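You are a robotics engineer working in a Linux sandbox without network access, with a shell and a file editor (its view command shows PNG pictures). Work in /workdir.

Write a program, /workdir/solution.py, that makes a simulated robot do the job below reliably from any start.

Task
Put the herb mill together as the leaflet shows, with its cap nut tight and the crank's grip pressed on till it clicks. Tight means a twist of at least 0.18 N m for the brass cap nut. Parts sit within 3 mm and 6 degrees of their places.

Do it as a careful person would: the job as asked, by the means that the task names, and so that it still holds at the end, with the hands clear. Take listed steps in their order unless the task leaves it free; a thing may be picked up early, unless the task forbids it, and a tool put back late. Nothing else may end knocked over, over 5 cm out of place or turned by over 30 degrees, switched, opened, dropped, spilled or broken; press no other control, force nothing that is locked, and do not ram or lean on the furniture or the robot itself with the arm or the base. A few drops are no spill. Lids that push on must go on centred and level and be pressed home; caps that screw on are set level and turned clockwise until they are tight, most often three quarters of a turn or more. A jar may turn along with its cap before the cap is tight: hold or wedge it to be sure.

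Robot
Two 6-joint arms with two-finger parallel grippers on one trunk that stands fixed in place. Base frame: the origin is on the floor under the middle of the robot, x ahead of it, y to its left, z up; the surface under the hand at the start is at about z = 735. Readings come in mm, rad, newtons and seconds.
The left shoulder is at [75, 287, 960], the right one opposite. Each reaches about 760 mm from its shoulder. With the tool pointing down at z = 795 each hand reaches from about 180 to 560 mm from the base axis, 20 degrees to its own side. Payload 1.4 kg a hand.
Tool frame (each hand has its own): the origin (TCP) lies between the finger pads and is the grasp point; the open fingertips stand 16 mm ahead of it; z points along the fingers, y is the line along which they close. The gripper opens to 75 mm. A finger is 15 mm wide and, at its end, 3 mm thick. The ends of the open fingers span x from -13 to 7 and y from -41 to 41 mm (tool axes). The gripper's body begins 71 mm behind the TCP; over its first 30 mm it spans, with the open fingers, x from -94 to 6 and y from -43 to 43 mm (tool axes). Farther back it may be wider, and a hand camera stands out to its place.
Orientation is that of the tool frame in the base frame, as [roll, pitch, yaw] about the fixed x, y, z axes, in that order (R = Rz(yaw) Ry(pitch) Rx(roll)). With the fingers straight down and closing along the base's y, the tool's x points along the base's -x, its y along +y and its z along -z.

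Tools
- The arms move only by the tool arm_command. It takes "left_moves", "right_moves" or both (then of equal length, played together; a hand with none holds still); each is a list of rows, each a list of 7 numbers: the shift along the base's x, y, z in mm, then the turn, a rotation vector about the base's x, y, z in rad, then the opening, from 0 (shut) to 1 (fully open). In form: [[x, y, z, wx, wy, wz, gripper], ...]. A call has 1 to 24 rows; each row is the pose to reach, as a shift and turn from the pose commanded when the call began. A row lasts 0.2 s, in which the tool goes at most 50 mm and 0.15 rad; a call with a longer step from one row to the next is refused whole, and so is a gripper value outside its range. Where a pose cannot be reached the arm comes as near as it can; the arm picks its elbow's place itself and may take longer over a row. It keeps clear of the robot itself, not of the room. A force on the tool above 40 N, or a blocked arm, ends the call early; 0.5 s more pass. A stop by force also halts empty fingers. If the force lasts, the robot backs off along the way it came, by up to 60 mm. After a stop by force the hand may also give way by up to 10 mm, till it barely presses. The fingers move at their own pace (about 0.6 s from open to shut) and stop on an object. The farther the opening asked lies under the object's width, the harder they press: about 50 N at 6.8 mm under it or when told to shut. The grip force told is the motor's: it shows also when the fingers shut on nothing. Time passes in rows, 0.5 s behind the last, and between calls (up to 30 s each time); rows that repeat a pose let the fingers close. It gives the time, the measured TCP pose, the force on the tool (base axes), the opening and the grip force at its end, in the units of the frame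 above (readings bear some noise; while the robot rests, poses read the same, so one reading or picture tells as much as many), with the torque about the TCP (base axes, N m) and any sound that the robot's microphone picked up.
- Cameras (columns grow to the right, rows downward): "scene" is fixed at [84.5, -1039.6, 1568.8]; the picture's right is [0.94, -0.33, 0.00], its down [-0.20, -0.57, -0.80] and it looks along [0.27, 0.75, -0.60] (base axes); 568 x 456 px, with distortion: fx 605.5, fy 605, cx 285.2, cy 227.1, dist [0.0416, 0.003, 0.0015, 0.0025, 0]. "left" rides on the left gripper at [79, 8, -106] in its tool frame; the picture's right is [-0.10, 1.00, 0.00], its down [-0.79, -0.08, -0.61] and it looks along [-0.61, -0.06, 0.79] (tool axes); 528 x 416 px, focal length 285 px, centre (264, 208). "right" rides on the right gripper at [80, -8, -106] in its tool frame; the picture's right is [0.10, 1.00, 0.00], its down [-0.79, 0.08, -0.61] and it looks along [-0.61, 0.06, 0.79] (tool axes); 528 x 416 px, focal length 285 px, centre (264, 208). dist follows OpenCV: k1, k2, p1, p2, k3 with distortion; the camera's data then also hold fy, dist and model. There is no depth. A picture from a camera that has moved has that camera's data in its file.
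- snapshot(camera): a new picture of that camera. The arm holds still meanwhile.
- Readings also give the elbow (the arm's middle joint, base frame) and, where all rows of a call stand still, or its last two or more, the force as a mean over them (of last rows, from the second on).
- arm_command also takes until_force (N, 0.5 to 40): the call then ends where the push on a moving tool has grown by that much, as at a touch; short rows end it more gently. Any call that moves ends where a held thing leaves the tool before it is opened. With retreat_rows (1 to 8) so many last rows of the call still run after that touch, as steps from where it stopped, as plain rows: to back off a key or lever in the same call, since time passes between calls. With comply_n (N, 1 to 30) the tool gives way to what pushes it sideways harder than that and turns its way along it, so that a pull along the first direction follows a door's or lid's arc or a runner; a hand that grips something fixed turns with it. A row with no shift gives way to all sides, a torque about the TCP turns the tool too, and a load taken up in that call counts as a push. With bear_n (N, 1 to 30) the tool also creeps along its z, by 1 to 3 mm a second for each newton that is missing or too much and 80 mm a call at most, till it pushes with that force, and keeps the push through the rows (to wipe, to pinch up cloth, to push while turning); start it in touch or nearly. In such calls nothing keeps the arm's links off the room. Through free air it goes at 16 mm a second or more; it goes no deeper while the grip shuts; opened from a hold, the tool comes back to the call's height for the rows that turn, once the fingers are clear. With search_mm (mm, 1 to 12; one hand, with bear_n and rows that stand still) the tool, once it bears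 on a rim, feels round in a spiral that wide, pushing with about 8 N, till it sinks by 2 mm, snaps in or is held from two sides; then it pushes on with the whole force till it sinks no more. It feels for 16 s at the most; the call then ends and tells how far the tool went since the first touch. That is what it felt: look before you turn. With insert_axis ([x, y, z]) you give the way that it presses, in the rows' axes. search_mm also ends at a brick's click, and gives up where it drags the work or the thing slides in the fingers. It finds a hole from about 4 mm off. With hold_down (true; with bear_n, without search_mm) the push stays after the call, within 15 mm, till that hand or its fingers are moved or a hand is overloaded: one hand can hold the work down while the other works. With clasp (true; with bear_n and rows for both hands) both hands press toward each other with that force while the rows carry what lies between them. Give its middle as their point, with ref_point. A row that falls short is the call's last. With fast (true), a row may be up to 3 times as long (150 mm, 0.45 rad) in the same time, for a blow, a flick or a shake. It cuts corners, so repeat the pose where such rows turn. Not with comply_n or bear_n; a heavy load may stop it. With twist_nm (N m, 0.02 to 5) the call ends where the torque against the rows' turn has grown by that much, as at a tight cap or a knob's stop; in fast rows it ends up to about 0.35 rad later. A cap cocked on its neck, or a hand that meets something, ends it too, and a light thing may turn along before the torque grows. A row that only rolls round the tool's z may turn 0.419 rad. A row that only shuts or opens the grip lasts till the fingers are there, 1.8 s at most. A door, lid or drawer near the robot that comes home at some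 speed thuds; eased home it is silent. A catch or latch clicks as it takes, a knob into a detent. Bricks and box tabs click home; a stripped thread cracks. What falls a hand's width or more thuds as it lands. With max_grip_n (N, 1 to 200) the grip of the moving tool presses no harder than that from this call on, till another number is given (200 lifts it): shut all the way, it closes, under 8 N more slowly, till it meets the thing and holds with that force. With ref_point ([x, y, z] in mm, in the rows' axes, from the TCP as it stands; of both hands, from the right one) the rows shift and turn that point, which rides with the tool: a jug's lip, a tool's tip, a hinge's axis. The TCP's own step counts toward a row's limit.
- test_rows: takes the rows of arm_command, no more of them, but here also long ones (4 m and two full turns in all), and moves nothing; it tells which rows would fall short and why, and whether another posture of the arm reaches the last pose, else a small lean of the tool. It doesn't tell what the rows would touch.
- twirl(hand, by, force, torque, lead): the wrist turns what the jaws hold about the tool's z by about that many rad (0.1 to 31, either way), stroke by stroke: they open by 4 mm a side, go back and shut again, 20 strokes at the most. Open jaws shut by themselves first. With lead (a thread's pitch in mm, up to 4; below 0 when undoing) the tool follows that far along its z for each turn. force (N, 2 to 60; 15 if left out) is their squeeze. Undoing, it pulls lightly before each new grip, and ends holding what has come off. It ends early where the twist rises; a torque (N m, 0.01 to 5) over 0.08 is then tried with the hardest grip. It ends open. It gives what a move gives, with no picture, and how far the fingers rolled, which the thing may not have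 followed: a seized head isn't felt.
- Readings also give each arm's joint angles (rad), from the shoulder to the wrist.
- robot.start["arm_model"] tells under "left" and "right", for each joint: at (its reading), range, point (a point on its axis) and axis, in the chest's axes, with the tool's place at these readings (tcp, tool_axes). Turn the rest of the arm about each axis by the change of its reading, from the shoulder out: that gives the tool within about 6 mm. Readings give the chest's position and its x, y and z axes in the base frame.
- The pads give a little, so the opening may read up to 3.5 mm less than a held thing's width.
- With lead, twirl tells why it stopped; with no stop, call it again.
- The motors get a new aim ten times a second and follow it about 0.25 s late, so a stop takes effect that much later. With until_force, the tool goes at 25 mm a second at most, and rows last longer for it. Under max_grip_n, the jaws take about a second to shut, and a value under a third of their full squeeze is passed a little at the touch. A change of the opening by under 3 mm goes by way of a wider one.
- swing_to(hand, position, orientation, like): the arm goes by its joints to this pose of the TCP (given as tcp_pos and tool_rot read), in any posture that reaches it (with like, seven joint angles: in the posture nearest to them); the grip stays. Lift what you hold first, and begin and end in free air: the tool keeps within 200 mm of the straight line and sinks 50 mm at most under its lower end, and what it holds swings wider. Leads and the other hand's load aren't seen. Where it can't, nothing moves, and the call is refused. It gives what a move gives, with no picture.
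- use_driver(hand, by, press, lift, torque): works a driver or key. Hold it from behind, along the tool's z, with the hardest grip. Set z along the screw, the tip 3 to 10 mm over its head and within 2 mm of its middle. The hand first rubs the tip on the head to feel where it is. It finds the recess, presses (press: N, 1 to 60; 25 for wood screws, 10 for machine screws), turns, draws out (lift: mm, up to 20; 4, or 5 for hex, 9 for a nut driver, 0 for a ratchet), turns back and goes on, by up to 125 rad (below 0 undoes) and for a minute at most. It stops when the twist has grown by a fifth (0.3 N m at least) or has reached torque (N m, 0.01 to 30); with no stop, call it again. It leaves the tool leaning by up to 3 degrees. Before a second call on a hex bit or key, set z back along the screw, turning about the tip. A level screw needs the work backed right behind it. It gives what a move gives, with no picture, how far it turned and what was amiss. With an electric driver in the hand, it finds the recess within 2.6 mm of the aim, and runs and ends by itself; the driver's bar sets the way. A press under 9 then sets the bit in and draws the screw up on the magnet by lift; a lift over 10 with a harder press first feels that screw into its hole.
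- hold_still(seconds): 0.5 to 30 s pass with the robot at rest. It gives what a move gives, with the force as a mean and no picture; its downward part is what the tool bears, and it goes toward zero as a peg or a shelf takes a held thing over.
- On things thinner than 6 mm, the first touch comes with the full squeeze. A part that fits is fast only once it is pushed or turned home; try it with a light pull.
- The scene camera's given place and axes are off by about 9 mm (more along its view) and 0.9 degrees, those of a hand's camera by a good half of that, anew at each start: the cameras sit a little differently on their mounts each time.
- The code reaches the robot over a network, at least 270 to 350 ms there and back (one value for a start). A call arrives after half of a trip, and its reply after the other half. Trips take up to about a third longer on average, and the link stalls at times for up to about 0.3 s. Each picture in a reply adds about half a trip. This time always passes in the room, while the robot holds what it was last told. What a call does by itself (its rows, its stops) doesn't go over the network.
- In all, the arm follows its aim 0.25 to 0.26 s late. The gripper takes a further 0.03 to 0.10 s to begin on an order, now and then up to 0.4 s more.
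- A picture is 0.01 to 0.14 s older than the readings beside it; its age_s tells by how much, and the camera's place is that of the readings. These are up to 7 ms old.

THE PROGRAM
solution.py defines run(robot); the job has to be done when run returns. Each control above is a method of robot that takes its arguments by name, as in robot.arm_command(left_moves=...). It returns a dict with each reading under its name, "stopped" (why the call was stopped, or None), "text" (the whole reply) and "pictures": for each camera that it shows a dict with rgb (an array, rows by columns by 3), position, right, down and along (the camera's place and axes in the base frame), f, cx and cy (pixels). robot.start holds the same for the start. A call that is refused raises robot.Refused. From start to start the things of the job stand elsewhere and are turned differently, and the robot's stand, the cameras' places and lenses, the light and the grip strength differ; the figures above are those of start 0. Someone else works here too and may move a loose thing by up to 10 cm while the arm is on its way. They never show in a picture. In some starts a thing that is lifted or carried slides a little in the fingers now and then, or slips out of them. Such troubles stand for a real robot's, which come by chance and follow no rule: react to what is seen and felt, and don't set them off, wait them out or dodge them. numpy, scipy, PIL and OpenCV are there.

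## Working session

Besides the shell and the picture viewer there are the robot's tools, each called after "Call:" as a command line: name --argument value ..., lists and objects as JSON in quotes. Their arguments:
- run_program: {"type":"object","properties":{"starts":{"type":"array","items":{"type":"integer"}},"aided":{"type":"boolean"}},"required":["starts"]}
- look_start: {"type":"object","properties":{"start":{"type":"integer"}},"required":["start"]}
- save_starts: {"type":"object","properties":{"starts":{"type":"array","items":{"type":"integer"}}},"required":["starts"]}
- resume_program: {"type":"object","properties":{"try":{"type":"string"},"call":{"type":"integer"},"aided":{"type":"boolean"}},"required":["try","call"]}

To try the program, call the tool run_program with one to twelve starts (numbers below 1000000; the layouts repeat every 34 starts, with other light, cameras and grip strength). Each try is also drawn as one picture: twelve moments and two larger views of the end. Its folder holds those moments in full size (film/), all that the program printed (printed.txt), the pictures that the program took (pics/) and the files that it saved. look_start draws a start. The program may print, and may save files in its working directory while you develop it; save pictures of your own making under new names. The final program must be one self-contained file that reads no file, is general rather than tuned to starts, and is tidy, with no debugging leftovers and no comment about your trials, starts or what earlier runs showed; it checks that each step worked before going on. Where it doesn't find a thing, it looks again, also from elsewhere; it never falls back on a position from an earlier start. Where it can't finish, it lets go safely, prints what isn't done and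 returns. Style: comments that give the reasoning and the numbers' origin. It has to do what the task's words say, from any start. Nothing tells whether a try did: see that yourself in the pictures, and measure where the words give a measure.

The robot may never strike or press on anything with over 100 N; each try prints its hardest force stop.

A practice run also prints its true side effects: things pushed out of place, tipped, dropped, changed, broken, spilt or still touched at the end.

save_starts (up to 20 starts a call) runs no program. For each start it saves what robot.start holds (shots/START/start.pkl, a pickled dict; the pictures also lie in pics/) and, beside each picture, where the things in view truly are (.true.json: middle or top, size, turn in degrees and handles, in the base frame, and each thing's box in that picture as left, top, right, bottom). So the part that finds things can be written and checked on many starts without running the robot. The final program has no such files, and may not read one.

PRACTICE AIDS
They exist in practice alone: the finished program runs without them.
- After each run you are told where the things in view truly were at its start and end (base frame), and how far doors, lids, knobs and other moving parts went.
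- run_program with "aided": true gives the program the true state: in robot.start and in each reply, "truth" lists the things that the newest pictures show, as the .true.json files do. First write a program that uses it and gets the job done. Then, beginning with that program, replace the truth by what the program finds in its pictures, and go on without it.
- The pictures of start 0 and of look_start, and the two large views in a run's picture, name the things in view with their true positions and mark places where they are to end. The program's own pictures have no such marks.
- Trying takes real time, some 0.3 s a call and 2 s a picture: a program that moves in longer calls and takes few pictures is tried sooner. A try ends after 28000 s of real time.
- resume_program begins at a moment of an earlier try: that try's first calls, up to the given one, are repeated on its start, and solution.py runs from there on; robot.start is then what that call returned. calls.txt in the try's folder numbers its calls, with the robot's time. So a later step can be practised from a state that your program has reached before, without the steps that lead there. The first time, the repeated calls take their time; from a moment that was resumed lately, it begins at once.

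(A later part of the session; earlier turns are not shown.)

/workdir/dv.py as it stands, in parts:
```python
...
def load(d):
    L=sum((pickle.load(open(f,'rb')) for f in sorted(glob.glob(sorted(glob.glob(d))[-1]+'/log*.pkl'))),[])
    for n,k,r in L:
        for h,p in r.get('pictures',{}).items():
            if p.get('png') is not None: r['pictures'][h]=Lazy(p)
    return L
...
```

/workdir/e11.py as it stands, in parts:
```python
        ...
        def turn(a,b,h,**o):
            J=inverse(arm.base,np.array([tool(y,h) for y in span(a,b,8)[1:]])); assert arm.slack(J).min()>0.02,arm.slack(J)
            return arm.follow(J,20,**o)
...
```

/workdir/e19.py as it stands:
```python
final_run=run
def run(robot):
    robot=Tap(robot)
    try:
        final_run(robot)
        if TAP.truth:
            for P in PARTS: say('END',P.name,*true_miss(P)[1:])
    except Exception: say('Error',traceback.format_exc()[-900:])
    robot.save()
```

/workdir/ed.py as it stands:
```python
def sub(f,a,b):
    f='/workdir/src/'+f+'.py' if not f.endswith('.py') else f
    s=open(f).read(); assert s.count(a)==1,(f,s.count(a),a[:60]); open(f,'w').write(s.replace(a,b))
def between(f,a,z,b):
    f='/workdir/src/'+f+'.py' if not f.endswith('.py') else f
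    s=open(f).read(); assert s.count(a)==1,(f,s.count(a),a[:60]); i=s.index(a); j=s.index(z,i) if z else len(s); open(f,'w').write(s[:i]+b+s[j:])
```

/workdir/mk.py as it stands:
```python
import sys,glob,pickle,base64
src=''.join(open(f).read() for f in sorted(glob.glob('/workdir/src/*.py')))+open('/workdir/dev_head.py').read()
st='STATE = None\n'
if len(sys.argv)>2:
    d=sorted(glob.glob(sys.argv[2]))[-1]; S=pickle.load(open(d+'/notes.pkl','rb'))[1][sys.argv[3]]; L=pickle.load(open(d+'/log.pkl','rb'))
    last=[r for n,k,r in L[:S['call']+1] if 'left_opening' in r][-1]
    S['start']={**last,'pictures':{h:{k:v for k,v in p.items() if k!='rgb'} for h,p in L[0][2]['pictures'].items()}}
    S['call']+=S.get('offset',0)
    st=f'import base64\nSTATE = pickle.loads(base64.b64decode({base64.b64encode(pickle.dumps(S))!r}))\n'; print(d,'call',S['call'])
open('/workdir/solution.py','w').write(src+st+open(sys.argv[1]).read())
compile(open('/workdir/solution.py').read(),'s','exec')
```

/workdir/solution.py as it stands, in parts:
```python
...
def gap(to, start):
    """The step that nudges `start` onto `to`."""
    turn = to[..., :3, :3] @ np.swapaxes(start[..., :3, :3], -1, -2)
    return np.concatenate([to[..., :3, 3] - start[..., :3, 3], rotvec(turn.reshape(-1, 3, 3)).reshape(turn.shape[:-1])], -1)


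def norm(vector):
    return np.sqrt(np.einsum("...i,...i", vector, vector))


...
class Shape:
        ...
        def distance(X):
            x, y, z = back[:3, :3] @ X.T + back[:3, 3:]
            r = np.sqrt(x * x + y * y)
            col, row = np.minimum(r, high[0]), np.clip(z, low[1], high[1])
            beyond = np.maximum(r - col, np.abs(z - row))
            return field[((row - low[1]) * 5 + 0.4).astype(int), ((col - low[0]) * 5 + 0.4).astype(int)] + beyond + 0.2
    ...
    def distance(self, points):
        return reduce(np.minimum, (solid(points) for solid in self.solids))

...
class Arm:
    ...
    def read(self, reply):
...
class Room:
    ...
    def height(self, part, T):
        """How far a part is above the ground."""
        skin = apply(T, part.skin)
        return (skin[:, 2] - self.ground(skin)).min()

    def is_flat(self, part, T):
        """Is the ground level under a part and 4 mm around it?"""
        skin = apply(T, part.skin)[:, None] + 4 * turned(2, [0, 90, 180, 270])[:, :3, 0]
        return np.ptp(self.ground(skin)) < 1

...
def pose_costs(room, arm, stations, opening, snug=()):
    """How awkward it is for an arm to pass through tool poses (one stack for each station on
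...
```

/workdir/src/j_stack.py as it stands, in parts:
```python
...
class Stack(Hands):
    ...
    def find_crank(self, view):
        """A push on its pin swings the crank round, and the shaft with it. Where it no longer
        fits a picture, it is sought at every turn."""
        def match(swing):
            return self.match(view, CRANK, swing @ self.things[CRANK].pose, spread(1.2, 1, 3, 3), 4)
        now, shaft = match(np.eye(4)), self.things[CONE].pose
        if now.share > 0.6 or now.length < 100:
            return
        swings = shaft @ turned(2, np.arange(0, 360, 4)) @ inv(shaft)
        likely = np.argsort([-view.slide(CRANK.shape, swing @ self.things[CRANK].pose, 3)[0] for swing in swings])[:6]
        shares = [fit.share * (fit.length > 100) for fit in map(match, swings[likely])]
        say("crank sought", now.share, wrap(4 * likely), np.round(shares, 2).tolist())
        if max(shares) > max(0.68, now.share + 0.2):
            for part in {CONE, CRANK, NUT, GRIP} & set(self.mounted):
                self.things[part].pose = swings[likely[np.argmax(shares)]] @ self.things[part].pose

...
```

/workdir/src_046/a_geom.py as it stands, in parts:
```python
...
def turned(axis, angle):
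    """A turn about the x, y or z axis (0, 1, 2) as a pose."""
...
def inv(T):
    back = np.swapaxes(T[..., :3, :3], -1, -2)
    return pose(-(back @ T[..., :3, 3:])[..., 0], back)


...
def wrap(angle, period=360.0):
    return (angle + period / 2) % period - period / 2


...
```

```bash
cd /workdir; cat src/i_hands.py; cat strip.py
```

```text
# ---------------------------------------------------------------------------
# Handling: looking, picking and setting down.
# ---------------------------------------------------------------------------

def lever(source, to):
    """Turns a nudge about one pose's origin into the same nudge about another's."""
    out = np.eye(6)
    out[:3, 3:] = np.cross(to[:3, 3] - source[:3, 3], np.eye(3))
    return out


def hold_known(arm, doubt):
    """A held part can slide along the pads by `doubt` mm and swivel about the line between them,
    but hardly move otherwise."""
    axes = np.kron(np.eye(2), arm.tool[:3, :3].T) @ lever(arm.tool @ arm.hold, arm.tool @ pose(PADS))
    return axes.T @ np.diag(np.r_[doubt, 0.5, doubt, np.radians([1, 1.5 * doubt, 1 + doubt])] ** -2.0) @ axes


def loosen(fit, part):
    """Half hidden by the fingers, a part's distance and tilt come out wrong by up to 3 mm and 2
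    degrees, and alike each time. This doubt is added to the fit's own."""
    middle = fit.pose @ pose(part.middle)
    sight = unit(middle[:3, 3] - fit.view.eye)
    doubt = np.linalg.inv(spread(0.1, 0.1, 2, 2))
    doubt[:3, :3] += 3 ** 2 * np.outer(sight, sight)
    share = np.linalg.inv(np.eye(6) + fit.weight @ lever(middle, fit.pose) @ doubt @ lever(middle, fit.pose).T)
    fit.weight, fit.pull = share @ fit.weight, share @ fit.pull
    return fit


class Hands(Scout):
    def __init__(self, robot):
        super().__init__(robot)
        self.shunned = {}       # per part, further costs of the holds that have been tried

    def relocate(self, arm, part, reach, doubt):
        """Measures a loose part anew, from where the hand is. Its height is known best from
        the ground it lies on, and so is its tilt where that ground is flat."""
        thing, view = self.things[part], self.look(arm)
        flat = self.room.is_flat(part, thing.pose) and self.room.height(part, thing.pose) < 12
        as_before = pose(thing.pose[:3, 3] * [1, 1, 0] + thing.guess[2, 3] * UP, thing.guess[:3, :3])
        expected = self.room.rested(part, thing.pose) if flat else as_before
        known = spread(max(doubt, 4), 2.5, 0.7 if flat else 6, 8 if len(part.spins) < 24 or tilt_of(expected) > 60 else 0.5)
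        fit = self.match(view, part, thing.pose, known, reach, np.linspace(-doubt, doubt, 5), expected=expected)
        if fit.share < 0.45:
            raise Trouble(f"the {part.name} is not where it was")
        thing.pose = fit.pose

    def in_hand(self, arm, first=False):
        """Measures how the part sits between the fingers. Later pictures would only repeat the
        first one's errors, so they count only where the outline fits clearly better elsewhere."""
        view, part = self.look(arm), arm.held
        T, known = view.tool @ arm.anchor, hold_known(arm, 0.8)
        slid = self.match(view, part, T, hold_known(arm, 5), 14, beside=self.mounted)
        fit = self.match(view, part, T, known, beside=self.mounted)
        if slid.share > max(0.6, fit.share + 0.15):
            say("SLID", gap(slid.pose, T) * D6, fit.share, slid.share, true_miss(part))
            fit, known, first = slid, hold_known(arm, 5), True
        if first and fit.share > 0.5:
            loosen(fit, part)
            T = nudged(T, np.linalg.solve(fit.weight + known, fit.weight @ gap(fit.pose, T) + fit.pull))
            arm.hold = arm.anchor = nudged(np.eye(4), gap(inv(view.tool) @ T, np.eye(4)))
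        self.things[part].pose = arm.tool @ arm.hold

    def take(self, part, hop):
        """Takes hold of a part. Gives False if the plan no longer suits its pose."""
        arm, thing = hop.arm, self.things[part]
        self.park(self.other(arm))
        arm.grip, planned = 1.0, thing.pose @ hop.grasp
        self.go(arm, inverse(arm.base, planned @ at(z=-70)))
        self.relocate(arm, part, 40, 12)
        tool = thing.pose @ hop.grasp
        say("found off by", gap(tool, planned) * D6)
        off, above = gap(tool, planned), shifted(tool, overlap(part, thing.pose) * way_out(tool))
        if norm(off[:2]) > 14 or norm(off[3:]) > np.radians(12) or arm.slack(inverse(arm.base, np.array([tool, above]))).min() < 0:
            return False
        arm.grip = open_for(hop.grip) / 75
        arm.line(above)
        self.relocate(arm, part, 12, 2)
        tool = thing.pose @ hop.grasp
        arm.poise(tool, PADS, 8)
        self.relocate(arm, part, 8, 1)
        arm.touch_down(thing.pose @ hop.grasp, PADS)
        self.relocate(arm, part, 8, 1)
        say("taking", gap(thing.pose @ hop.grasp, arm.tool) * D6)
        arm.set_grip(0, max_grip_n=200)
        if not hop.grip.width - 5 < arm.opening < hop.grip.width + 3:
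            raise Trouble(f"the fingers missed the {part.name}")
        # The fingers bring the part to their middle.
        hold = inv(arm.tool) @ thing.pose
        arm.held, arm.width, arm.load, arm.clicked = part, arm.opening, part.weight, False
        arm.hold = arm.anchor = shifted(hold, -apply(hold @ hop.grasp, PADS) * [0, 1, 0])
        return True

    def lift(self, arm):
        arm.line(shifted(arm.tool, (25 + arm.load) * UP), 6 if arm.load else 10, free=not arm.load)
        self.in_hand(arm, first=True)

    def let_go(self, arm, rise):
        part = arm.held
        self.things[part].pose = arm.tool @ arm.hold
        arm.load = 0.0
        arm.ease()
        arm.set_grip(min(75, arm.opening + 12))
        arm.held = None
        arm.line(shifted(arm.tool, rise * way_out(arm.tool)), 10, free=False)

    def set_down(self, arm, T):
        part = arm.held
        self.go(arm, inverse(arm.base, shifted(T, (25 + part.weight) * UP) @ inv(arm.hold)))
        self.in_hand(arm)
        arm.line(shifted(T, (12 + part.weight) * UP) @ inv(arm.hold), 6)
        arm.line(shifted(T, -7 * UP) @ inv(arm.hold), 3, free=False)
        self.let_go(arm, overlap(part, T))
        self.things[part] = Thing(part, self.room.rested(part, self.things[part].pose))

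    def put_aside(self, arm):
        """Sets the held part down on the handiest free place, tilted if the hand can't get there otherwise."""
        part = arm.held
        stops = np.array([T @ spin for T in stops_for(self.room, part) for spin in part.spins[::2]]).reshape(-1, 4, 4)
        for tilt in part.rights * np.array([0, -0.5, 0.5, -1, 1]) if len(stops) else ():
            poses = stops @ inv(arm.hold) @ pose(PADS) @ turned(1, tilt) @ pose(-PADS) @ arm.hold
            poses[:, 2, 3] += apply(stops, part.shape.cloud)[..., 2].min(1) - apply(poses, part.shape.cloud)[..., 2].min(1)
            tools, kept = poses @ inv(arm.hold), self.things.pop(part)
            cost = pose_costs(self.room, arm, [tools, shifted(tools, 35 * UP)], min(75, arm.opening + 12))
            self.things[part] = kept
            if np.isfinite(cost.min()):
                return self.set_down(arm, poses[(cost + norm(gap(tools, arm.tool)[:, 3:])).argmin()])
        raise NoWay(f"there is no free place for the {part.name}")

    def move(self, part, goals):
        self.set_down(*self.fetch(part, goals, overlap(part), spare=False))

    def rake(self, part):
        """Pushes a part 50 mm along the ground, with the shut fingertips, to where a hand can take it."""
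        T, middle, best = self.things[part].pose, self.things[part].middle, (np.inf, None)
        skin, others = apply(T, part.skin), [other for other in self.things if other not in (part, BOARD)]
        yaw, lean, roll = lattice(range(0, 360, 30), range(-20, 61, 20), (-20, 0, 20)).T
        for way in turned(2, np.arange(0, 360, 30))[:, :3, 0]:
            end, swept = shifted(T, 50 * way), skin + np.array([15, 30, 50])[:, None, None] * way
            if not self.room.is_flat(part, end) or self.room.height(part, end) < -3 or self.room.distance(swept, others, 9).min() < 2:
                continue
            # The fingertips begin 14 mm behind the part, with their middle 8 mm above the ground.
            tip = middle + way * (((skin - middle) @ way).min() - 14)
            tip[2] = self.room.ground(tip + np.arange(0, 65, 8)[:, None] * way).max() + 8
            tools = tool_at(tip, yaw, lean, roll) @ at(1.7, 0, -16.3)
            stations = np.array([shifted(tools, by) for by in (35 * UP, 0, 58 * way, 50 * way + 35 * UP)])
            taking, kept = hold_costs(self.room, part, end, overlap(part, end), True).min(), self.things[part]
            for arm in self.arms if np.isfinite(taking) else ():
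                cost = taking + (np.abs(lean) + np.abs(roll)) / 30 + pose_costs(self.room, arm, stations[:2], 0, (part, *self.mounted))
                del self.things[part]
                cost += pose_costs(self.room, arm, stations[2:], 0, self.mounted)
                self.things[part] = kept
                best = min(best, (cost.min(), (arm, stations[:, cost.argmin()], end)), key=lambda found: found[0])
        if best[1] is None:
            raise NoWay(f"no hand can take or push the {part.name} where it lies")
        arm, stations, end = best[1]
        say("== rake", part.name, arm.hand, best[0], gap(end, T)[:2], tilt_of(stations[0]))
        self.park(self.other(arm))
        arm.grip = 0.0
        self.go(arm, inverse(arm.base, stations[0]))
        arm.line(stations[1], 6)
        arm.line(stations[2], 3, free=False)
        arm.line(stations[3], 6, free=False)
        self.things[part].pose = end
        self.lost(part)
        self.find(part)

    def make_room(self, part):
        """Moves the loose neighbour that keeps the hands from a part, or as a last resort the part itself."""
        def best_hold():
            return hold_costs(self.room, part, T, overlap(part, T), True, self.mounted)[..., lifts(part)].min()
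        T, middle = self.things[part].pose, self.things[part].middle
        if np.isfinite(best_hold()):
            return
        costs = {}
        for other in PARTS:
            if other not in (part, *self.mounted) and norm(self.things[other].middle - middle) < 220:
                kept = self.things.pop(other)
                costs[other], self.things[other] = best_hold() + norm(kept.middle - middle) / 50, kept
        if np.isfinite(min(costs.values(), default=np.inf)):
            other = min(costs, key=costs.get)
            say("== make room", other.name)
            self.room.reserved.append(T)
            stops = stops_for(self.room, other)
            self.room.reserved.pop()
            self.move(other, stops)
        elif self.room.daring:
            self.rake(part)

    def fetch(self, part, goals, rise, allowed=True, spare=True):
        """Takes a part in a hold that suits one of the goal poses, setting it down on the way
        as often as that needs. Gives the arm and that pose."""
        leeway = 4      # mm by which the part may sit off in the fingers; it grows with each hold given up
        for _ in range(8):
            self.find(part)
            if spare:
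                self.make_room(part)
            shun = self.shunned.setdefault(part, np.zeros((2, len(part.spins), len(part.grips))))
            hop = plan_hop(self.room, part, goals, rise, self.mounted, allowed, np.where(lifts(part), shun, np.inf))
            # Should this hold fail, the next try will be from another side.
            holds = part.spins[:, None] @ np.array([grip.tool for grip in part.grips])
            shun[self.arms.index(hop.arm)] += 1.5 * np.exp(-norm(gap(holds, hop.grasp)[..., 3:]) ** 2 / 0.3)
            say("==", part.name, hop.arm.hand, "lean", hop.grip.lean, "final", hop.final, hop.cost, hop.to[:3, 3])
            if not self.take(part, hop):
                continue
            self.lift(hop.arm)
            shun[:] = 0
            off = gap(hop.arm.hold @ hop.grasp @ pose(PADS), pose(PADS))
            if hop.final and norm(off[:3]) < leeway and norm(off[3:]) < np.radians(leeway + 2):
                return hop.arm, hop.to
            leeway += 2 * hop.final
            self.put_aside(hop.arm) if hop.final else self.set_down(hop.arm, hop.to)
        raise Trouble(f"the {part.name} does not sit well in the fingers")


import ast,glob,re,sys,builtins
HEAD='''"""Puts the herb mill together, with two soft arms and their hand cameras.

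1. The hands survey the table. Each thing is found by its colour and outline, and the same pictures
   calibrate the arms, whose readings are off by some degrees.
2. The mill body is carried to where both hands can work on it.
3. The parts go on in the leaflet's order: screen, ring burr, cone burr, hopper, lid, spacer, crank,
   cap nut, grip and catch box. One hand lowers a part while the other watches from the side, and
   pictures check that it sits. After a mishap the part is looked for and the step is run again.
4. One hand holds the crank while the other screws the nut tight; the grip is squeezed on till it
   clicks; the box is pushed home.
"""

'''
src=''.join(open(f).read().rstrip('\n')+'\n\n\n' for f in sorted(glob.glob('/workdir/src/*.py')))
lines=src.split('\n'); drop=set()
for n in ast.walk(ast.parse(src)):
    if isinstance(n,ast.Expr) and isinstance(n.value,ast.Call) and getattr(n.value.func,'id','') in ('say','note'):
        drop|=set(range(n.lineno-1,n.end_lineno))
out=HEAD+'\n'.join(l for i,l in enumerate(lines) if i not in drop and not re.search(r'# dev$',l)).rstrip('\n')+'\n'
out=re.sub(r'\n{4,}','\n\n\n',out)
tree=ast.parse(out)
# names that are never read, or never set
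loads={n.id for n in ast.walk(tree) if isinstance(n,ast.Name) and isinstance(n.ctx,ast.Load)}|{n.attr for n in ast.walk(tree) if isinstance(n,ast.Attribute) and isinstance(n.ctx,ast.Load)}
stores={n.id for n in ast.walk(tree) if isinstance(n,ast.Name) and isinstance(n.ctx,ast.Store)}|{n.name for n in ast.walk(tree) if isinstance(n,(ast.FunctionDef,ast.ClassDef))}
stores|={(a.asname or a.name) for n in ast.walk(tree) if isinstance(n,(ast.Import,ast.ImportFrom)) for a in n.names}
attrs={n.attr for n in ast.walk(tree) if isinstance(n,ast.Attribute) and isinstance(n.ctx,ast.Store)}
args={n.arg for n in ast.walk(tree) if isinstance(n,ast.arg)}|{n.name for n in ast.walk(tree) if isinstance(n,ast.ExceptHandler)}
print('unused',sorted((stores|attrs)-loads))
print('undefined',sorted({n.id for n in ast.walk(tree) if isinstance(n,ast.Name)}-stores-args-set(dir(builtins))))
for f in ast.walk(tree):
    if isinstance(f,ast.FunctionDef):
        L={n.id for n in ast.walk(f) if isinstance(n,ast.Name) and isinstance(n.ctx,ast.Load)}
        S={n.id for n in ast.walk(f) if isinstance(n,ast.Name) and isinstance(n.ctx,ast.Store)}|{a.arg for a in f.args.args}
        if S-L-{'_','self'}: print(' local',f.name,S-L-{'_','self'})
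print('long',[(i+1,len(l)) for i,l in enumerate(out.split('\n')) if len(l)>132]); print(len(out.split('\n')),'lines')
open(sys.argv[1],'w').write(out)
```

```bash
cd /workdir; export OPENBLAS_NUM_THREADS=1; cat > p8.py <<'EOF'
from ed import *
sub('j_stack','''        """A push on its pin swings the crank round, and the shaft with it. Where it no longer
        fits a picture, it is sought at every turn."""''','''        """A push on its pin swings the crank round, and the shaft with it. Where it no longer
        fits a picture, it is sought up to 80 degrees to each side."""''')
sub('j_stack','''        swings = shaft @ turned(2, np.arange(0, 360, 4)) @ inv(shaft)''','''        swings = shaft @ turned(2, np.arange(-80, 81, 4)) @ inv(shaft)''')
sub('j_stack','''wrap(4 * likely)''','''4 * likely - 80''')
EOF
python3 p8.py; python3 mk.py e19.py; (time Q=1 timeout 500 python3 fake.py 1) 2>&1 | tail -15
```

```text
The cap nut is down, and has stood a twist of 0.50 N m.
The grip has clicked as it was put on.
The herb mill is put together.
## 1 calls 716 robot s 1191 cpu 67
[4 1/2] station [400. 100. 744.] -135 ['red hopper']

real	1m8.235s
user	1m6.889s
sys	0m0.361s
```

```bash
cd /workdir; export OPENBLAS_NUM_THREADS=1; (Q=1 timeout 400 python3 fake.py 13 2>&1 | tail -5); cp -r src src_047; python3 strip.py solution.py; python3 -c "import ast;ast.parse(open('solution.py').read())"; grep -n -i -E "trial|start [0-9]|run [0-9]|earlier run|debug|say\(|true_|# dev|traceback" solution.py | head
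```

```text
The grip has clicked as it was put on.
The herb mill is put together.
## 13 calls 741 robot s 1230 cpu 80
[4 1/2] station [400. 150. 744.] -135 ['brass screen']
[23 5/5] == draw mill right 40 inf [-47.9   0.    1.2  -0.   -0.1  -0. ]
unused ['_', 'run']
undefined []
long [(1364, 134), (1862, 134), (1871, 135)]
2710 lines
318:USUAL_ERRORS = np.radians([0, 0, -0.4, 0.4, 0, 0, 0, 0.45, 0.6, 2.0, 0, 0])      # see true_joints
360:def true_joints(motor, errors):
408:        return true_joints(self.motor, self.errors)
417:            motor = motor + joints - true_joints(motor, self.errors)
759:        self.tool = forward(self.arm.base, true_joints(self.motor, self.arm.errors))
994:        cameras = forward(bases, true_joints(motor, errors)) @ mounts
```

```bash
cd /workdir; ls runs | tail -12; sed -n '1364p;1862p;1871p' solution.py; head -30 solution.py
```

```text
045_start38
045_start40
045_start47
045_start60
046_start102
046_start103
046_start107
046_start109
046_start111
046_start113
046_start114
046_start116
        if len(tried) < 4 + 3 * propped and all(norm(gap(T, other) / [8, 8, 30, 0.4, 0.4, 0.4]) > 1 - propped / 2 for other in tried):
            if not self.room.is_flat(part, end) or self.room.height(part, end) < -3 or self.room.distance(swept, others, 9).min() < 2:
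                cost = taking + (np.abs(lean) + np.abs(roll)) / 30 + pose_costs(self.room, arm, stations[:2], 0, (part, *self.mounted))
"""Puts the herb mill together, with two soft arms and their hand cameras.

1. The hands survey the table. Each thing is found by its colour and outline, and the same pictures
   calibrate the arms, whose readings are off by some degrees.
2. The mill body is carried to where both hands can work on it.
3. The parts go on in the leaflet's order: screen, ring burr, cone burr, hopper, lid, spacer, crank,
   cap nut, grip and catch box. One hand lowers a part while the other watches from the side, and
   pictures check that it sits. After a mishap the part is looked for and the step is run again.
4. One hand holds the crank while the other screws the nut tight; the grip is squeezed on till it
   clicks; the box is pushed home.
"""

import copy
import itertools
from contextlib import suppress
from functools import cache, cached_property, partial, reduce
from types import SimpleNamespace

import cv2
import numpy as np
from scipy.spatial import ConvexHull
from scipy.spatial.distance import cdist
from scipy.spatial.transform import Rotation

# ---------------------------------------------------------------------------
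# Poses: 4x4 matrices in mm, singly or in stacks. Angles are in degrees, except for
# joint angles and rotation vectors.
# ---------------------------------------------------------------------------

UP = np.array([0.0, 0.0, 1.0])
```

```bash
cd /workdir; sed -n '1355,1372p' solution.py; grep -n "len(tried) < 4" src/*.py
```

```text
    propped = part.radius < 25 and norm(uphill) > 1
    if propped:
        turns = np.vstack([turns, pose(turn=rodrigues(np.radians([[15], [30], [45]]) * unit(np.cross(uphill, UP)))) @ turns[0]])
    for view in views:
        size = part.radius * view.focal / norm(view.eye - spot)       # in pixels
        factor = 4 if size > 130 else 2 if size > 65 else 1
        small = view.shrunk(factor) if factor > 1 else view
        slides += [(*small.slide(part.shape, shifted(turn, spot), int(6 + 0.35 * size / factor)), small) for turn in turns]
    for _, T, view in sorted(slides, key=lambda slide: -slide[0]):
        if len(tried) < 4 + 3 * propped and all(norm(gap(T, other) / [8, 8, 30, 0.4, 0.4, 0.4]) > 1 - propped / 2 for other in tried):
            tried.append(T)
            sight = view.eye - apply(T, part.balance)
            T = shifted(T, -sight * room.height(part, T) / sight[2])
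            yield view.seek(part.shape, T if propped else room.rested(part, T), spread(8, 2, 6, 8), 8).pose


def search(room, views, part, fallen, reach=1000):
    """Finds a part in pictures, where it was last seen or within `reach` of there. Gives its rating
src/g_sight.py:189:        if len(tried) < 4 + 3 * propped and all(norm(gap(T, other) / [8, 8, 30, 0.4, 0.4, 0.4]) > 1 - propped / 2 for other in tried):
```

```bash
cd /workdir; export OPENBLAS_NUM_THREADS=1; cat > p9.py <<'EOF'
from ed import *
sub('g_sight','''        if len(tried) < 4 + 3 * propped and all(norm(gap(T, other) / [8, 8, 30, 0.4, 0.4, 0.4]) > 1 - propped / 2 for other in tried):
''','''        new = all(norm(gap(T, other) / [8, 8, 30, 0.4, 0.4, 0.4]) > 1 - propped / 2 for other in tried)
        if new and len(tried) < 4 + 3 * propped:
''')
sub('i_hands','''            if not self.room.is_flat(part, end) or self.room.height(part, end) < -3 or self.room.distance(swept, others, 9).min() < 2:
''','''            level = self.room.is_flat(part, end) and self.room.height(part, end) >= -3
            if not level or self.room.distance(swept, others, 9).min() < 2:
''')
sub('i_hands','''                cost = taking + (np.abs(lean) + np.abs(roll)) / 30 + pose_costs(self.room, arm, stations[:2], 0, (part, *self.mounted))
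''','''                cost = taking + (np.abs(lean) + np.abs(roll)) / 30
                cost += pose_costs(self.room, arm, stations[:2], 0, (part, *self.mounted))
''')
EOF
python3 p9.py; python3 mk.py e19.py; (Q=1 timeout 400 python3 fake.py 5 2>&1 | tail -4); rm -rf src_047; cp -r src src_047; python3 strip.py solution.py; cp solution.py final_047.py
```

```text
The grip has clicked as it was put on.
The herb mill is put together.
## 5 calls 738 robot s 1233 cpu 52
[4 1/1] station [410. 140. 744.] -135 ['brass screen']
unused ['_', 'run']
undefined []
long []
2713 lines
```

Call:
run_program --starts '[117,118,119,121,124,136]' --aided false

```text
start 117: the program ran to its end; ended at 2424 s after 1075 calls; force stops 0; side effects: none; picture: runs/047_start117/film.png
truly, at the start (base frame, mm): mill body middle [514.0, -18.0, 786.0], turned -90.0 degrees; brass screen middle [660.0, 64.0, 742.0], turned -8.0 degrees; ring burr middle [317.0, 253.0, 759.0], turned 126.0 degrees; cone burr middle [559.0, 325.0, 799.0], turned 159.0 degrees; red hopper middle [352.0, 92.0, 769.0], turned -21.0 degrees; hopper lid middle [530.0, -188.0, 756.0], turned -90.0 degrees; white spacer middle [449.0, 183.0, 751.0], turned -141.0 degrees; crank middle [344.0, -365.0, 757.0], turned 154.0 degrees; catch box middle [448.0, -340.0, 763.0], turned 0.0 degrees; brass cap nut middle [590.0, -294.0, 754.0], turned 14.0 degrees; crank grip middle [621.0, -251.0, 753.0], turned 50.0 degrees; mill work board middle [454.0, -18.0, 745.0], turned -90.0 degrees
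truly, at the end (base frame, mm): mill body middle [403.0, 151.0, 786.0], turned -135.0 degrees; ring burr middle [404.0, 150.0, 820.0], turned -136.0 degrees; red hopper middle [404.0, 149.0, 848.0], turned 106.0 degrees; hopper lid middle [404.0, 149.0, 879.0], turned -55.0 degrees; white spacer middle [404.0, 149.0, 899.0], turned -31.0 degrees; crank middle [380.0, 125.0, 919.0], turned -135.0 degrees; catch box middle [388.0, 165.0, 773.0], turned -135.0 degrees; brass cap nut middle [403.0, 148.0, 925.0], turned -33.0 degrees; crank grip middle [355.0, 100.0, 931.0], turned 164.0 degrees; door lever middle [39.0, 622.0, 1021.0], turned to -0.0 degrees (shut 0.0, open 40.0)
truly, parts that move: door lever turns from 0 (shut) to 40 (open) degrees: -0 at the start, -0 to -0 on the way, -0 at the end
Mishap: the white spacer is not where it was.
Mishap: the fingers have not got the nut and the crank.
Mishap: the fingers have not got the nut and the crank.
The cap nut is down, and has stood a twist of 0.84 N m.
The grip has clicked as it was put on.
Mishap: the catch box does not sit in its place.
The herb mill is put together.

start 118: the program ran to its end; ended at 2260 s after 977 calls; force stops 0; side effects: none; picture: runs/047_start118/film.png
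truly, at the start (base frame, mm): mill body middle [404.0, -72.0, 786.0], turned 19.0 degrees; brass screen middle [341.0, -252.0, 751.0], turned 179.0 degrees; ring burr middle [593.0, 265.0, 759.0], turned 46.0 degrees; cone burr middle [391.0, 290.0, 799.0], turned -66.0 degrees; red hopper middle [610.0, 91.0, 769.0], turned 150.0 degrees; hopper lid middle [503.0, -268.0, 756.0], turned -171.0 degrees; white spacer middle [606.0, -78.0, 751.0], turned 47.0 degrees; crank middle [410.0, -420.0, 757.0], turned -118.0 degrees; catch box middle [319.0, -353.0, 763.0], turned -8.0 degrees; brass cap nut middle [524.0, -99.0, 754.0], turned -24.0 degrees; crank grip middle [531.0, -420.0, 762.0], turned 34.0 degrees; door lever middle [39.0, 572.0, 1021.0], turned to -0.0 degrees (shut 0.0, open 40.0); mill work board middle [472.0, -69.0, 745.0], turned -91.0 degrees
truly, at the end (base frame, mm): mill body middle [408.0, 131.0, 786.0], turned -137.0 degrees; ring burr middle [408.0, 130.0, 820.0], turned -138.0 degrees; red hopper middle [408.0, 131.0, 848.0], turned 91.0 degrees; hopper lid middle [408.0, 130.0, 879.0], turned 175.0 degrees; white spacer middle [408.0, 130.0, 899.0], turned -5.0 degrees; crank middle [383.0, 107.0, 919.0], turned -138.0 degrees; catch box middle [392.0, 146.0, 773.0], turned -137.0 degrees; brass cap nut middle [407.0, 129.0, 925.0], turned -67.0 degrees; crank grip middle [357.0, 83.0, 931.0], turned -116.0 degrees; door lever middle [39.0, 572.0, 1021.0], turned to -0.0 degrees (shut 0.0, open 40.0)
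truly, parts that move: door lever turns from 0 (shut) to 40 (open) degrees: -0 at the start, -0 to -0 on the way, -0 at the end
Mishap: the crank is not where it was.
Mishap: the fingers have not got the nut and the crank.
Mishap: the fingers have not got the nut and the crank.
The cap nut is down, and has stood a twist of 0.89 N m.
The grip has clicked as it was put on.
The herb mill is put together.

start 119: the program ran to its end; ended at 2840 s after 1226 calls; force stops 0; side effects: none; picture: runs/047_start119/film.png
truly, at the start (base frame, mm): mill body middle [558.0, 142.0, 786.0], turned -103.0 degrees; brass screen middle [455.0, 490.0, 751.0], turned -174.0 degrees; ring burr middle [389.0, 252.0, 759.0], turned -98.0 degrees; cone burr middle [478.0, 318.0, 799.0], turned -159.0 degrees; red hopper middle [353.0, 88.0, 769.0], turned -97.0 degrees; hopper lid middle [623.0, -38.0, 755.0], turned -125.0 degrees; white spacer middle [586.0, 261.0, 751.0], turned -125.0 degrees; crank middle [422.0, -46.0, 757.0], turned -159.0 degrees; catch box middle [502.0, -215.0, 763.0], turned -69.0 degrees; brass cap nut middle [659.0, -207.0, 745.0], turned 169.0 degrees; crank grip middle [325.0, -209.0, 762.0], turned 132.0 degrees
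truly, at the end (base frame, mm): mill body middle [419.0, 113.0, 786.0], turned -142.0 degrees; ring burr middle [419.0, 112.0, 820.0], turned 37.0 degrees; red hopper middle [419.0, 111.0, 848.0], turned 36.0 degrees; hopper lid middle [419.0, 110.0, 879.0], turned -117.0 degrees; white spacer middle [419.0, 110.0, 899.0], turned -101.0 degrees; crank middle [393.0, 88.0, 919.0], turned -140.0 degrees; catch box middle [406.0, 130.0, 773.0], turned -142.0 degrees; brass cap nut middle [419.0, 109.0, 925.0], turned 55.0 degrees; crank grip middle [366.0, 65.0, 931.0], turned -56.0 degrees; mill work board middle [463.0, 116.0, 745.0], turned -90.0 degrees
Mishap: the fingers have slipped off the nut.
Mishap: the fingers have slipped off the nut.
The cap nut is down, and has stood a twist of 0.74 N m.
The grip has clicked as it was put on.
Mishap: the catch box does not enter its opening.
Mishap: the catch box does not enter its opening.
The herb mill is put together.

start 121: the program ran to its end; ended at 2318 s after 992 calls; force stops 0; side effects: none; picture: runs/047_start121/film.png
truly, at the start (base frame, mm): mill body middle [509.0, 52.0, 786.0], turned 74.0 degrees; brass screen middle [279.0, -105.0, 751.0], turned -124.0 degrees; ring burr middle [389.0, 219.0, 759.0], turned -117.0 degrees; cone burr middle [545.0, 187.0, 799.0], turned 140.0 degrees; red hopper middle [278.0, 371.0, 769.0], turned 92.0 degrees; hopper lid middle [518.0, -184.0, 756.0], turned 83.0 degrees; white spacer middle [472.0, 247.0, 751.0], turned 100.0 degrees; crank middle [341.0, -264.0, 765.0], turned 149.0 degrees; catch box middle [274.0, 60.0, 763.0], turned -159.0 degrees; brass cap nut middle [549.0, -295.0, 754.0], turned 102.0 degrees; crank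 grip middle [369.0, -75.0, 762.0], turned 62.0 degrees; mill work board middle [405.0, 34.0, 745.0], turned -90.0 degrees
truly, at the end (base frame, mm): mill body middle [388.0, 161.0, 786.0], turned -132.0 degrees; ring burr middle [389.0, 160.0, 820.0], turned -131.0 degrees; red hopper middle [389.0, 161.0, 848.0], turned 76.0 degrees; hopper lid middle [388.0, 161.0, 879.0], turned 102.0 degrees; white spacer middle [388.0, 160.0, 899.0], turned -96.0 degrees; crank middle [366.0, 135.0, 919.0], turned -131.0 degrees; catch box middle [371.0, 176.0, 773.0], turned -130.0 degrees; brass cap nut middle [387.0, 160.0, 925.0], turned 31.0 degrees; crank grip middle [343.0, 108.0, 931.0], turned -139.0 degrees; door lever middle [-11.0, 672.0, 1021.0], turned to -0.0 degrees (shut 0.0, open 40.0); mill work board middle [406.0, 34.0, 745.0], turned -90.0 degrees
truly, parts that move: door lever turns from 0 (shut) to 40 (open) degrees: -0 at the start, -0 to -0 on the way, -0 at the end
The cap nut is down, and has stood a twist of 0.91 N m.
The grip has clicked as it was put on.
The herb mill is put together.

start 124: the program ran to its end; ended at 2220 s after 954 calls; force stops 0; side effects: none; picture: runs/047_start124/film.png
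truly, at the start (base frame, mm): mill body middle [445.0, 41.0, 786.0], turned 89.0 degrees; brass screen middle [422.0, 388.0, 751.0], turned -54.0 degrees; ring burr middle [330.0, 195.0, 759.0], turned -168.0 degrees; cone burr middle [226.0, 212.0, 799.0], turned 73.0 degrees; red hopper middle [500.0, 257.0, 769.0], turned -12.0 degrees; hopper lid middle [454.0, -150.0, 756.0], turned 11.0 degrees; white spacer middle [376.0, 297.0, 751.0], turned -150.0 degrees; crank middle [294.0, -242.0, 763.0], turned 34.0 degrees; catch box middle [245.0, -22.0, 763.0], turned 81.0 degrees; brass cap nut middle [560.0, -245.0, 745.0], turned -154.0 degrees; crank grip middle [468.0, -299.0, 762.0], turned -2.0 degrees; mill work board middle [361.0, 16.0, 745.0], turned -90.0 degrees
truly, at the end (base frame, mm): mill body middle [403.0, 136.0, 786.0], turned -137.0 degrees; ring burr middle [404.0, 136.0, 820.0], turned 41.0 degrees; red hopper middle [404.0, 136.0, 848.0], turned 56.0 degrees; hopper lid middle [403.0, 136.0, 879.0], turned -18.0 degrees; white spacer middle [403.0, 136.0, 899.0], turned 88.0 degrees; crank middle [378.0, 113.0, 919.0], turned -137.0 degrees; catch box middle [389.0, 152.0, 773.0], turned -137.0 degrees; brass cap nut middle [402.0, 135.0, 925.0], turned 153.0 degrees; crank grip middle [352.0, 89.0, 932.0], turned -167.0 degrees; mill work board middle [362.0, 16.0, 745.0], turned -90.0 degrees
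Mishap: the hopper lid slipped out of the fingers.
The cap nut is down, and has stood a twist of 0.69 N m.
The grip has clicked as it was put on.
Mishap: the catch box is not all the way in.
The herb mill is put together.

start 136: the program ran to its end; ended at 2518 s after 1106 calls; force stops 0; side effects: none; picture: runs/047_start136/film.png
truly, at the start (base frame, mm): mill body middle [507.0, -101.0, 785.0], turned -160.0 degrees; brass screen middle [413.0, 41.0, 751.0], turned -24.0 degrees; ring burr middle [534.0, 104.0, 756.0], turned 50.0 degrees; cone burr middle [194.0, 78.0, 790.0], turned 3.0 degrees; red hopper middle [259.0, 294.0, 769.0], turned -44.0 degrees; hopper lid middle [542.0, -257.0, 753.0], turned 173.0 degrees; white spacer middle [331.0, -44.0, 751.0], turned 172.0 degrees; crank middle [206.0, -70.0, 754.0], turned 106.0 degrees; catch box middle [418.0, -307.0, 763.0], turned 161.0 degrees; brass cap nut middle [232.0, -379.0, 754.0], turned -122.0 degrees; crank grip middle [203.0, -295.0, 753.0], turned 56.0 degrees; mill work board middle [368.0, -54.0, 745.0], turned -90.0 degrees
truly, at the end (base frame, mm): mill body middle [436.0, 205.0, 786.0], turned -150.0 degrees; ring burr middle [436.0, 205.0, 820.0], turned 30.0 degrees; red hopper middle [436.0, 205.0, 848.0], turned 8.0 degrees; hopper lid middle [435.0, 205.0, 879.0], turned -119.0 degrees; white spacer middle [435.0, 205.0, 899.0], turned 9.0 degrees; crank middle [406.0, 188.0, 919.0], turned -149.0 degrees; catch box middle [425.0, 224.0, 773.0], turned -150.0 degrees; brass cap nut middle [434.0, 204.0, 925.0], turned -136.0 degrees; crank grip middle [375.0, 170.0, 931.0], turned 153.0 degrees; mill work board middle [368.0, -54.0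, 745.0], turned -90.0 degrees
truly, parts that move: door lever turns from 0 (shut) to 40 (open) degrees: -0 at the start, -0 to -0 on the way, -0 at the end
The cap nut is down, and has stood a twist of 0.57 N m.
The grip has clicked as it was put on.
The herb mill is put together.
```

```bash
cd /workdir; ls runs/047_start119 runs/047_start119/film | head -40; cat runs/047_start119/printed.txt; tail -3 runs/047_start119/calls.txt
```

```text
runs/047_start119:
calls.txt
film
film.png
pics
printed.txt
solution.py

runs/047_start119/film:
00_0s.png
01_48s.png
02_136s.png
03_274s.png
04_430s.png
05_673s.png
06_980s.png
07_1211s.png
08_1495s.png
09_1938s.png
10_2382s.png
11_2840s.png
Mishap: the fingers have slipped off the nut.
Mishap: the fingers have slipped off the nut.
The cap nut is down, and has stood a twist of 0.74 N m.
The grip has clicked as it was put on.
Mishap: the catch box does not enter its opening.
Mishap: the catch box does not enter its opening.
The herb mill is put together.
1224 2827.9 s snapshot
1225 2835.8 s arm_command
1226 2839.7 s arm_command
```

View /workdir/runs/047_start119/film.png

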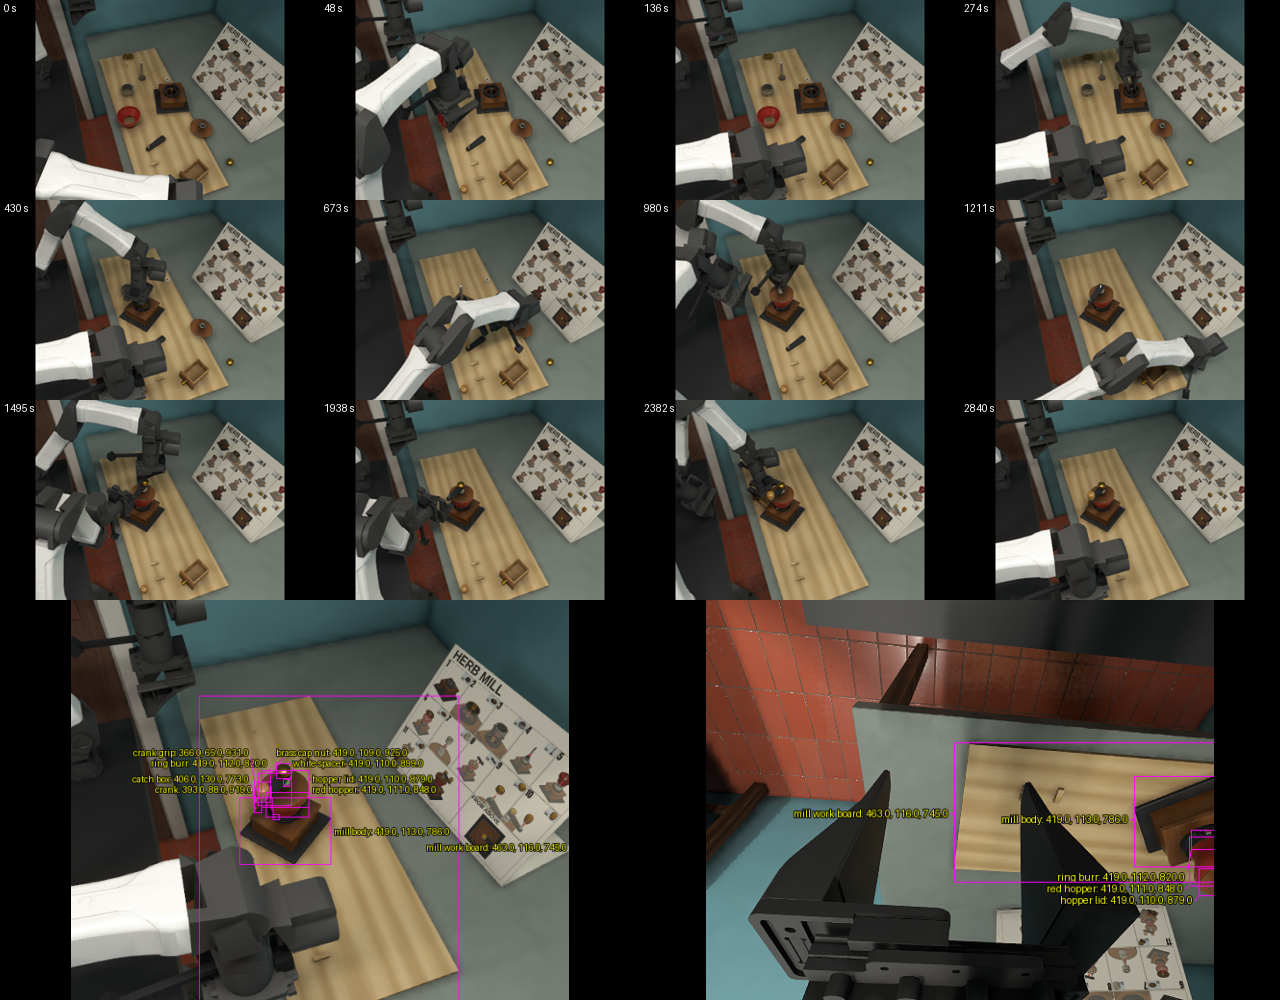

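```bash
cd /workdir; ls runs/047_start117/pics | wc -l; ls runs/047_start117/pics | sed -n '400,404p'; f=$(ls runs/047_start117/pics/*.json | sed -n 200p); cat $f; echo; diff src_046/k_nut.py src/k_nut.py; grep -h -c "have not got" runs/04[3-6]*/printed.txt | tr '\n' ' '
```

```text
676
458_left.png
465_right.json
465_right.png
466_left.json
466_left.png
{"position": [222.9, 380.2, 995.4], "right": [0.8238, 0.5637, 0.0597], "down": [0.0106, -0.1206, 0.9927], "along": [0.5667, -0.8171, -0.1053], "f": 285.0, "cx": 264.0, "cy": 208.0, "age_s": 0.082}
113c113
<         self.stack_view(holder, True)
---
>         self.measure([holder])
0 0 0 0 0 0 0 0 0 0 0 0 0 0 0 0 0 0 0 0 0 0 0 0 0 0 0 0 0 0 
```

```bash
cd /workdir; cat > seq.py <<'EOF'
import sys,glob,json,os,numpy as np
d=sys.argv[1]; a,b=int(sys.argv[2]),int(sys.argv[3])
calls={int(l.split()[0]):l.split()[1:] for l in open(d+'/calls.txt') if l.split() and l.split()[0].isdigit()}
out=[]
for f in sorted(glob.glob(d+'/pics/*.json'),key=lambda f:int(os.path.basename(f).split('_')[0])):
    i=int(os.path.basename(f).split('_')[0])
    if a<=i<=b:
        j=json.load(open(f)); out.append(f"{i}{os.path.basename(f).split('_')[1][0]}@{calls.get(i,['?'])[0]} {np.round(j['position']).astype(int).tolist()}")
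print('; '.join(out))
EOF
python3 seq.py runs/047_start117 540 760
```

```text
541l@1215.3 [466, 200, 1036]; 542r@1218.0 [105, -77, 1090]; 545l@1222.7 [464, 199, 1035]; 546r@1224.9 [105, -77, 1090]; 548l@1230.5 [469, 202, 1040]; 550l@1239.4 [465, 203, 1040]; 551r@1239.7 [105, -77, 1090]; 554l@1246.7 [465, 202, 1039]; 555r@1248.2 [106, -77, 1090]; 557l@1256.4 [465, 203, 1039]; 558r@1257.5 [106, -77, 1090]; 562l@1265.5 [463, 195, 1020]; 563r@1268.4 [106, -77, 1090]; 567l@1277.0 [463, 195, 1040]; 568r@1279.5 [106, -77, 1090]; 572l@1284.1 [350, 214, 1057]; 574l@1294.3 [349, 216, 1036]; 587r@1320.4 [266, -359, 936]; 589r@1325.8 [273, -353, 908]; 592r@1331.6 [273, -350, 879]; 597r@1340.4 [273, -351, 873]; 600r@1350.2 [274, -351, 895]; 604r@1359.8 [414, -110, 895]; 613l@1379.4 [316, 34, 929]; 615l@1385.9 [315, 30, 896]; 617l@1388.9 [314, 28, 872]; 623l@1400.5 [314, 30, 866]; 626l@1408.6 [314, 30, 887]; 630l@1413.4 [458, 207, 1064]; 632l@1420.8 [458, 208, 1064]; 633r@1421.1 [457, -159, 950]; 636l@1425.6 [463, 197, 1040]; 637r@1428.8 [457, -158, 950]; 641l@1433.9 [464, 197, 1040]; 642r@1434.7 [458, -158, 950]; 646l@1442.9 [464, 198, 1040]; 647r@1445.7 [458, -157, 950]; 650l@1449.7 [464, 197, 1040]; 651r@1450.6 [458, -157, 950]; 656l@1465.4 [464, 197, 1040]; 657r@1468.8 [458, -156, 950]; 660l@1474.4 [461, 197, 1028]; 661r@1474.7 [458, -156, 950]; 665l@1482.6 [459, 199, 1061]; 666r@1485.0 [459, -156, 950]; 671r@1497.7 [426, -206, 843]; 673r@1503.3 [466, -232, 816]; 675r@1506.8 [469, -228, 798]; 682r@1518.9 [467, -229, 792]; 685r@1527.2 [464, -229, 809]; 689r@1536.8 [288, 81, 998]; 691r@1540.4 [288, 81, 998]; 692l@1542.9 [67, 286, 1110]; 694r@1546.0 [286, 85, 990]; 695l@1547.5 [67, 286, 1110]; 697r@1553.6 [287, 84, 989]; 698l@1555.0 [67, 286, 1111]; 701r@1562.3 [290, 83, 981]; 702l@1562.7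 [68, 286, 1111]; 706r@1574.4 [290, 86, 1007]; 707l@1575.9 [68, 286, 1111]; 710r@1583.2 [243, 3, 846]; 714l@1592.8 [349, 100, 1071]; 717l@1597.5 [344, 101, 1051]; 727r@1622.2 [243, -1, 864]; 731l@1627.7 [353, 90, 1072]; 734l@1634.8 [353, 90, 1050]; 743r@1654.5 [244, -6, 859]; 747l@1662.2 [361, 80, 1070]; 750l@1671.2 [360, 79, 1045]; 759l@1690.9 [364, 83, 1046]
```

```bash
cd /workdir; cat > mos2.py <<'EOF'
import sys,cv2,numpy as np
d=sys.argv[1]; ims=[]
for s in sys.argv[2:]:
    im=cv2.imread(f"{d}/pics/{int(s[:-1]):03d}_{'left' if s[-1]=='l' else 'right'}.png")
    cv2.putText(im,s,(5,20),0,0.7,(0,255,255),2); ims.append(im)
n=3 if len(ims)>4 else 2
while len(ims)%n: ims.append(0*ims[0])
cv2.imwrite('v/a.png',np.vstack([np.hstack(ims[i:i+n]) for i in range(0,len(ims),n)]))
EOF
python3 mos2.py runs/047_start117 710r 714l 717l 727r 731l 734l 743r 747l 750l
```

```text
(no output)
```

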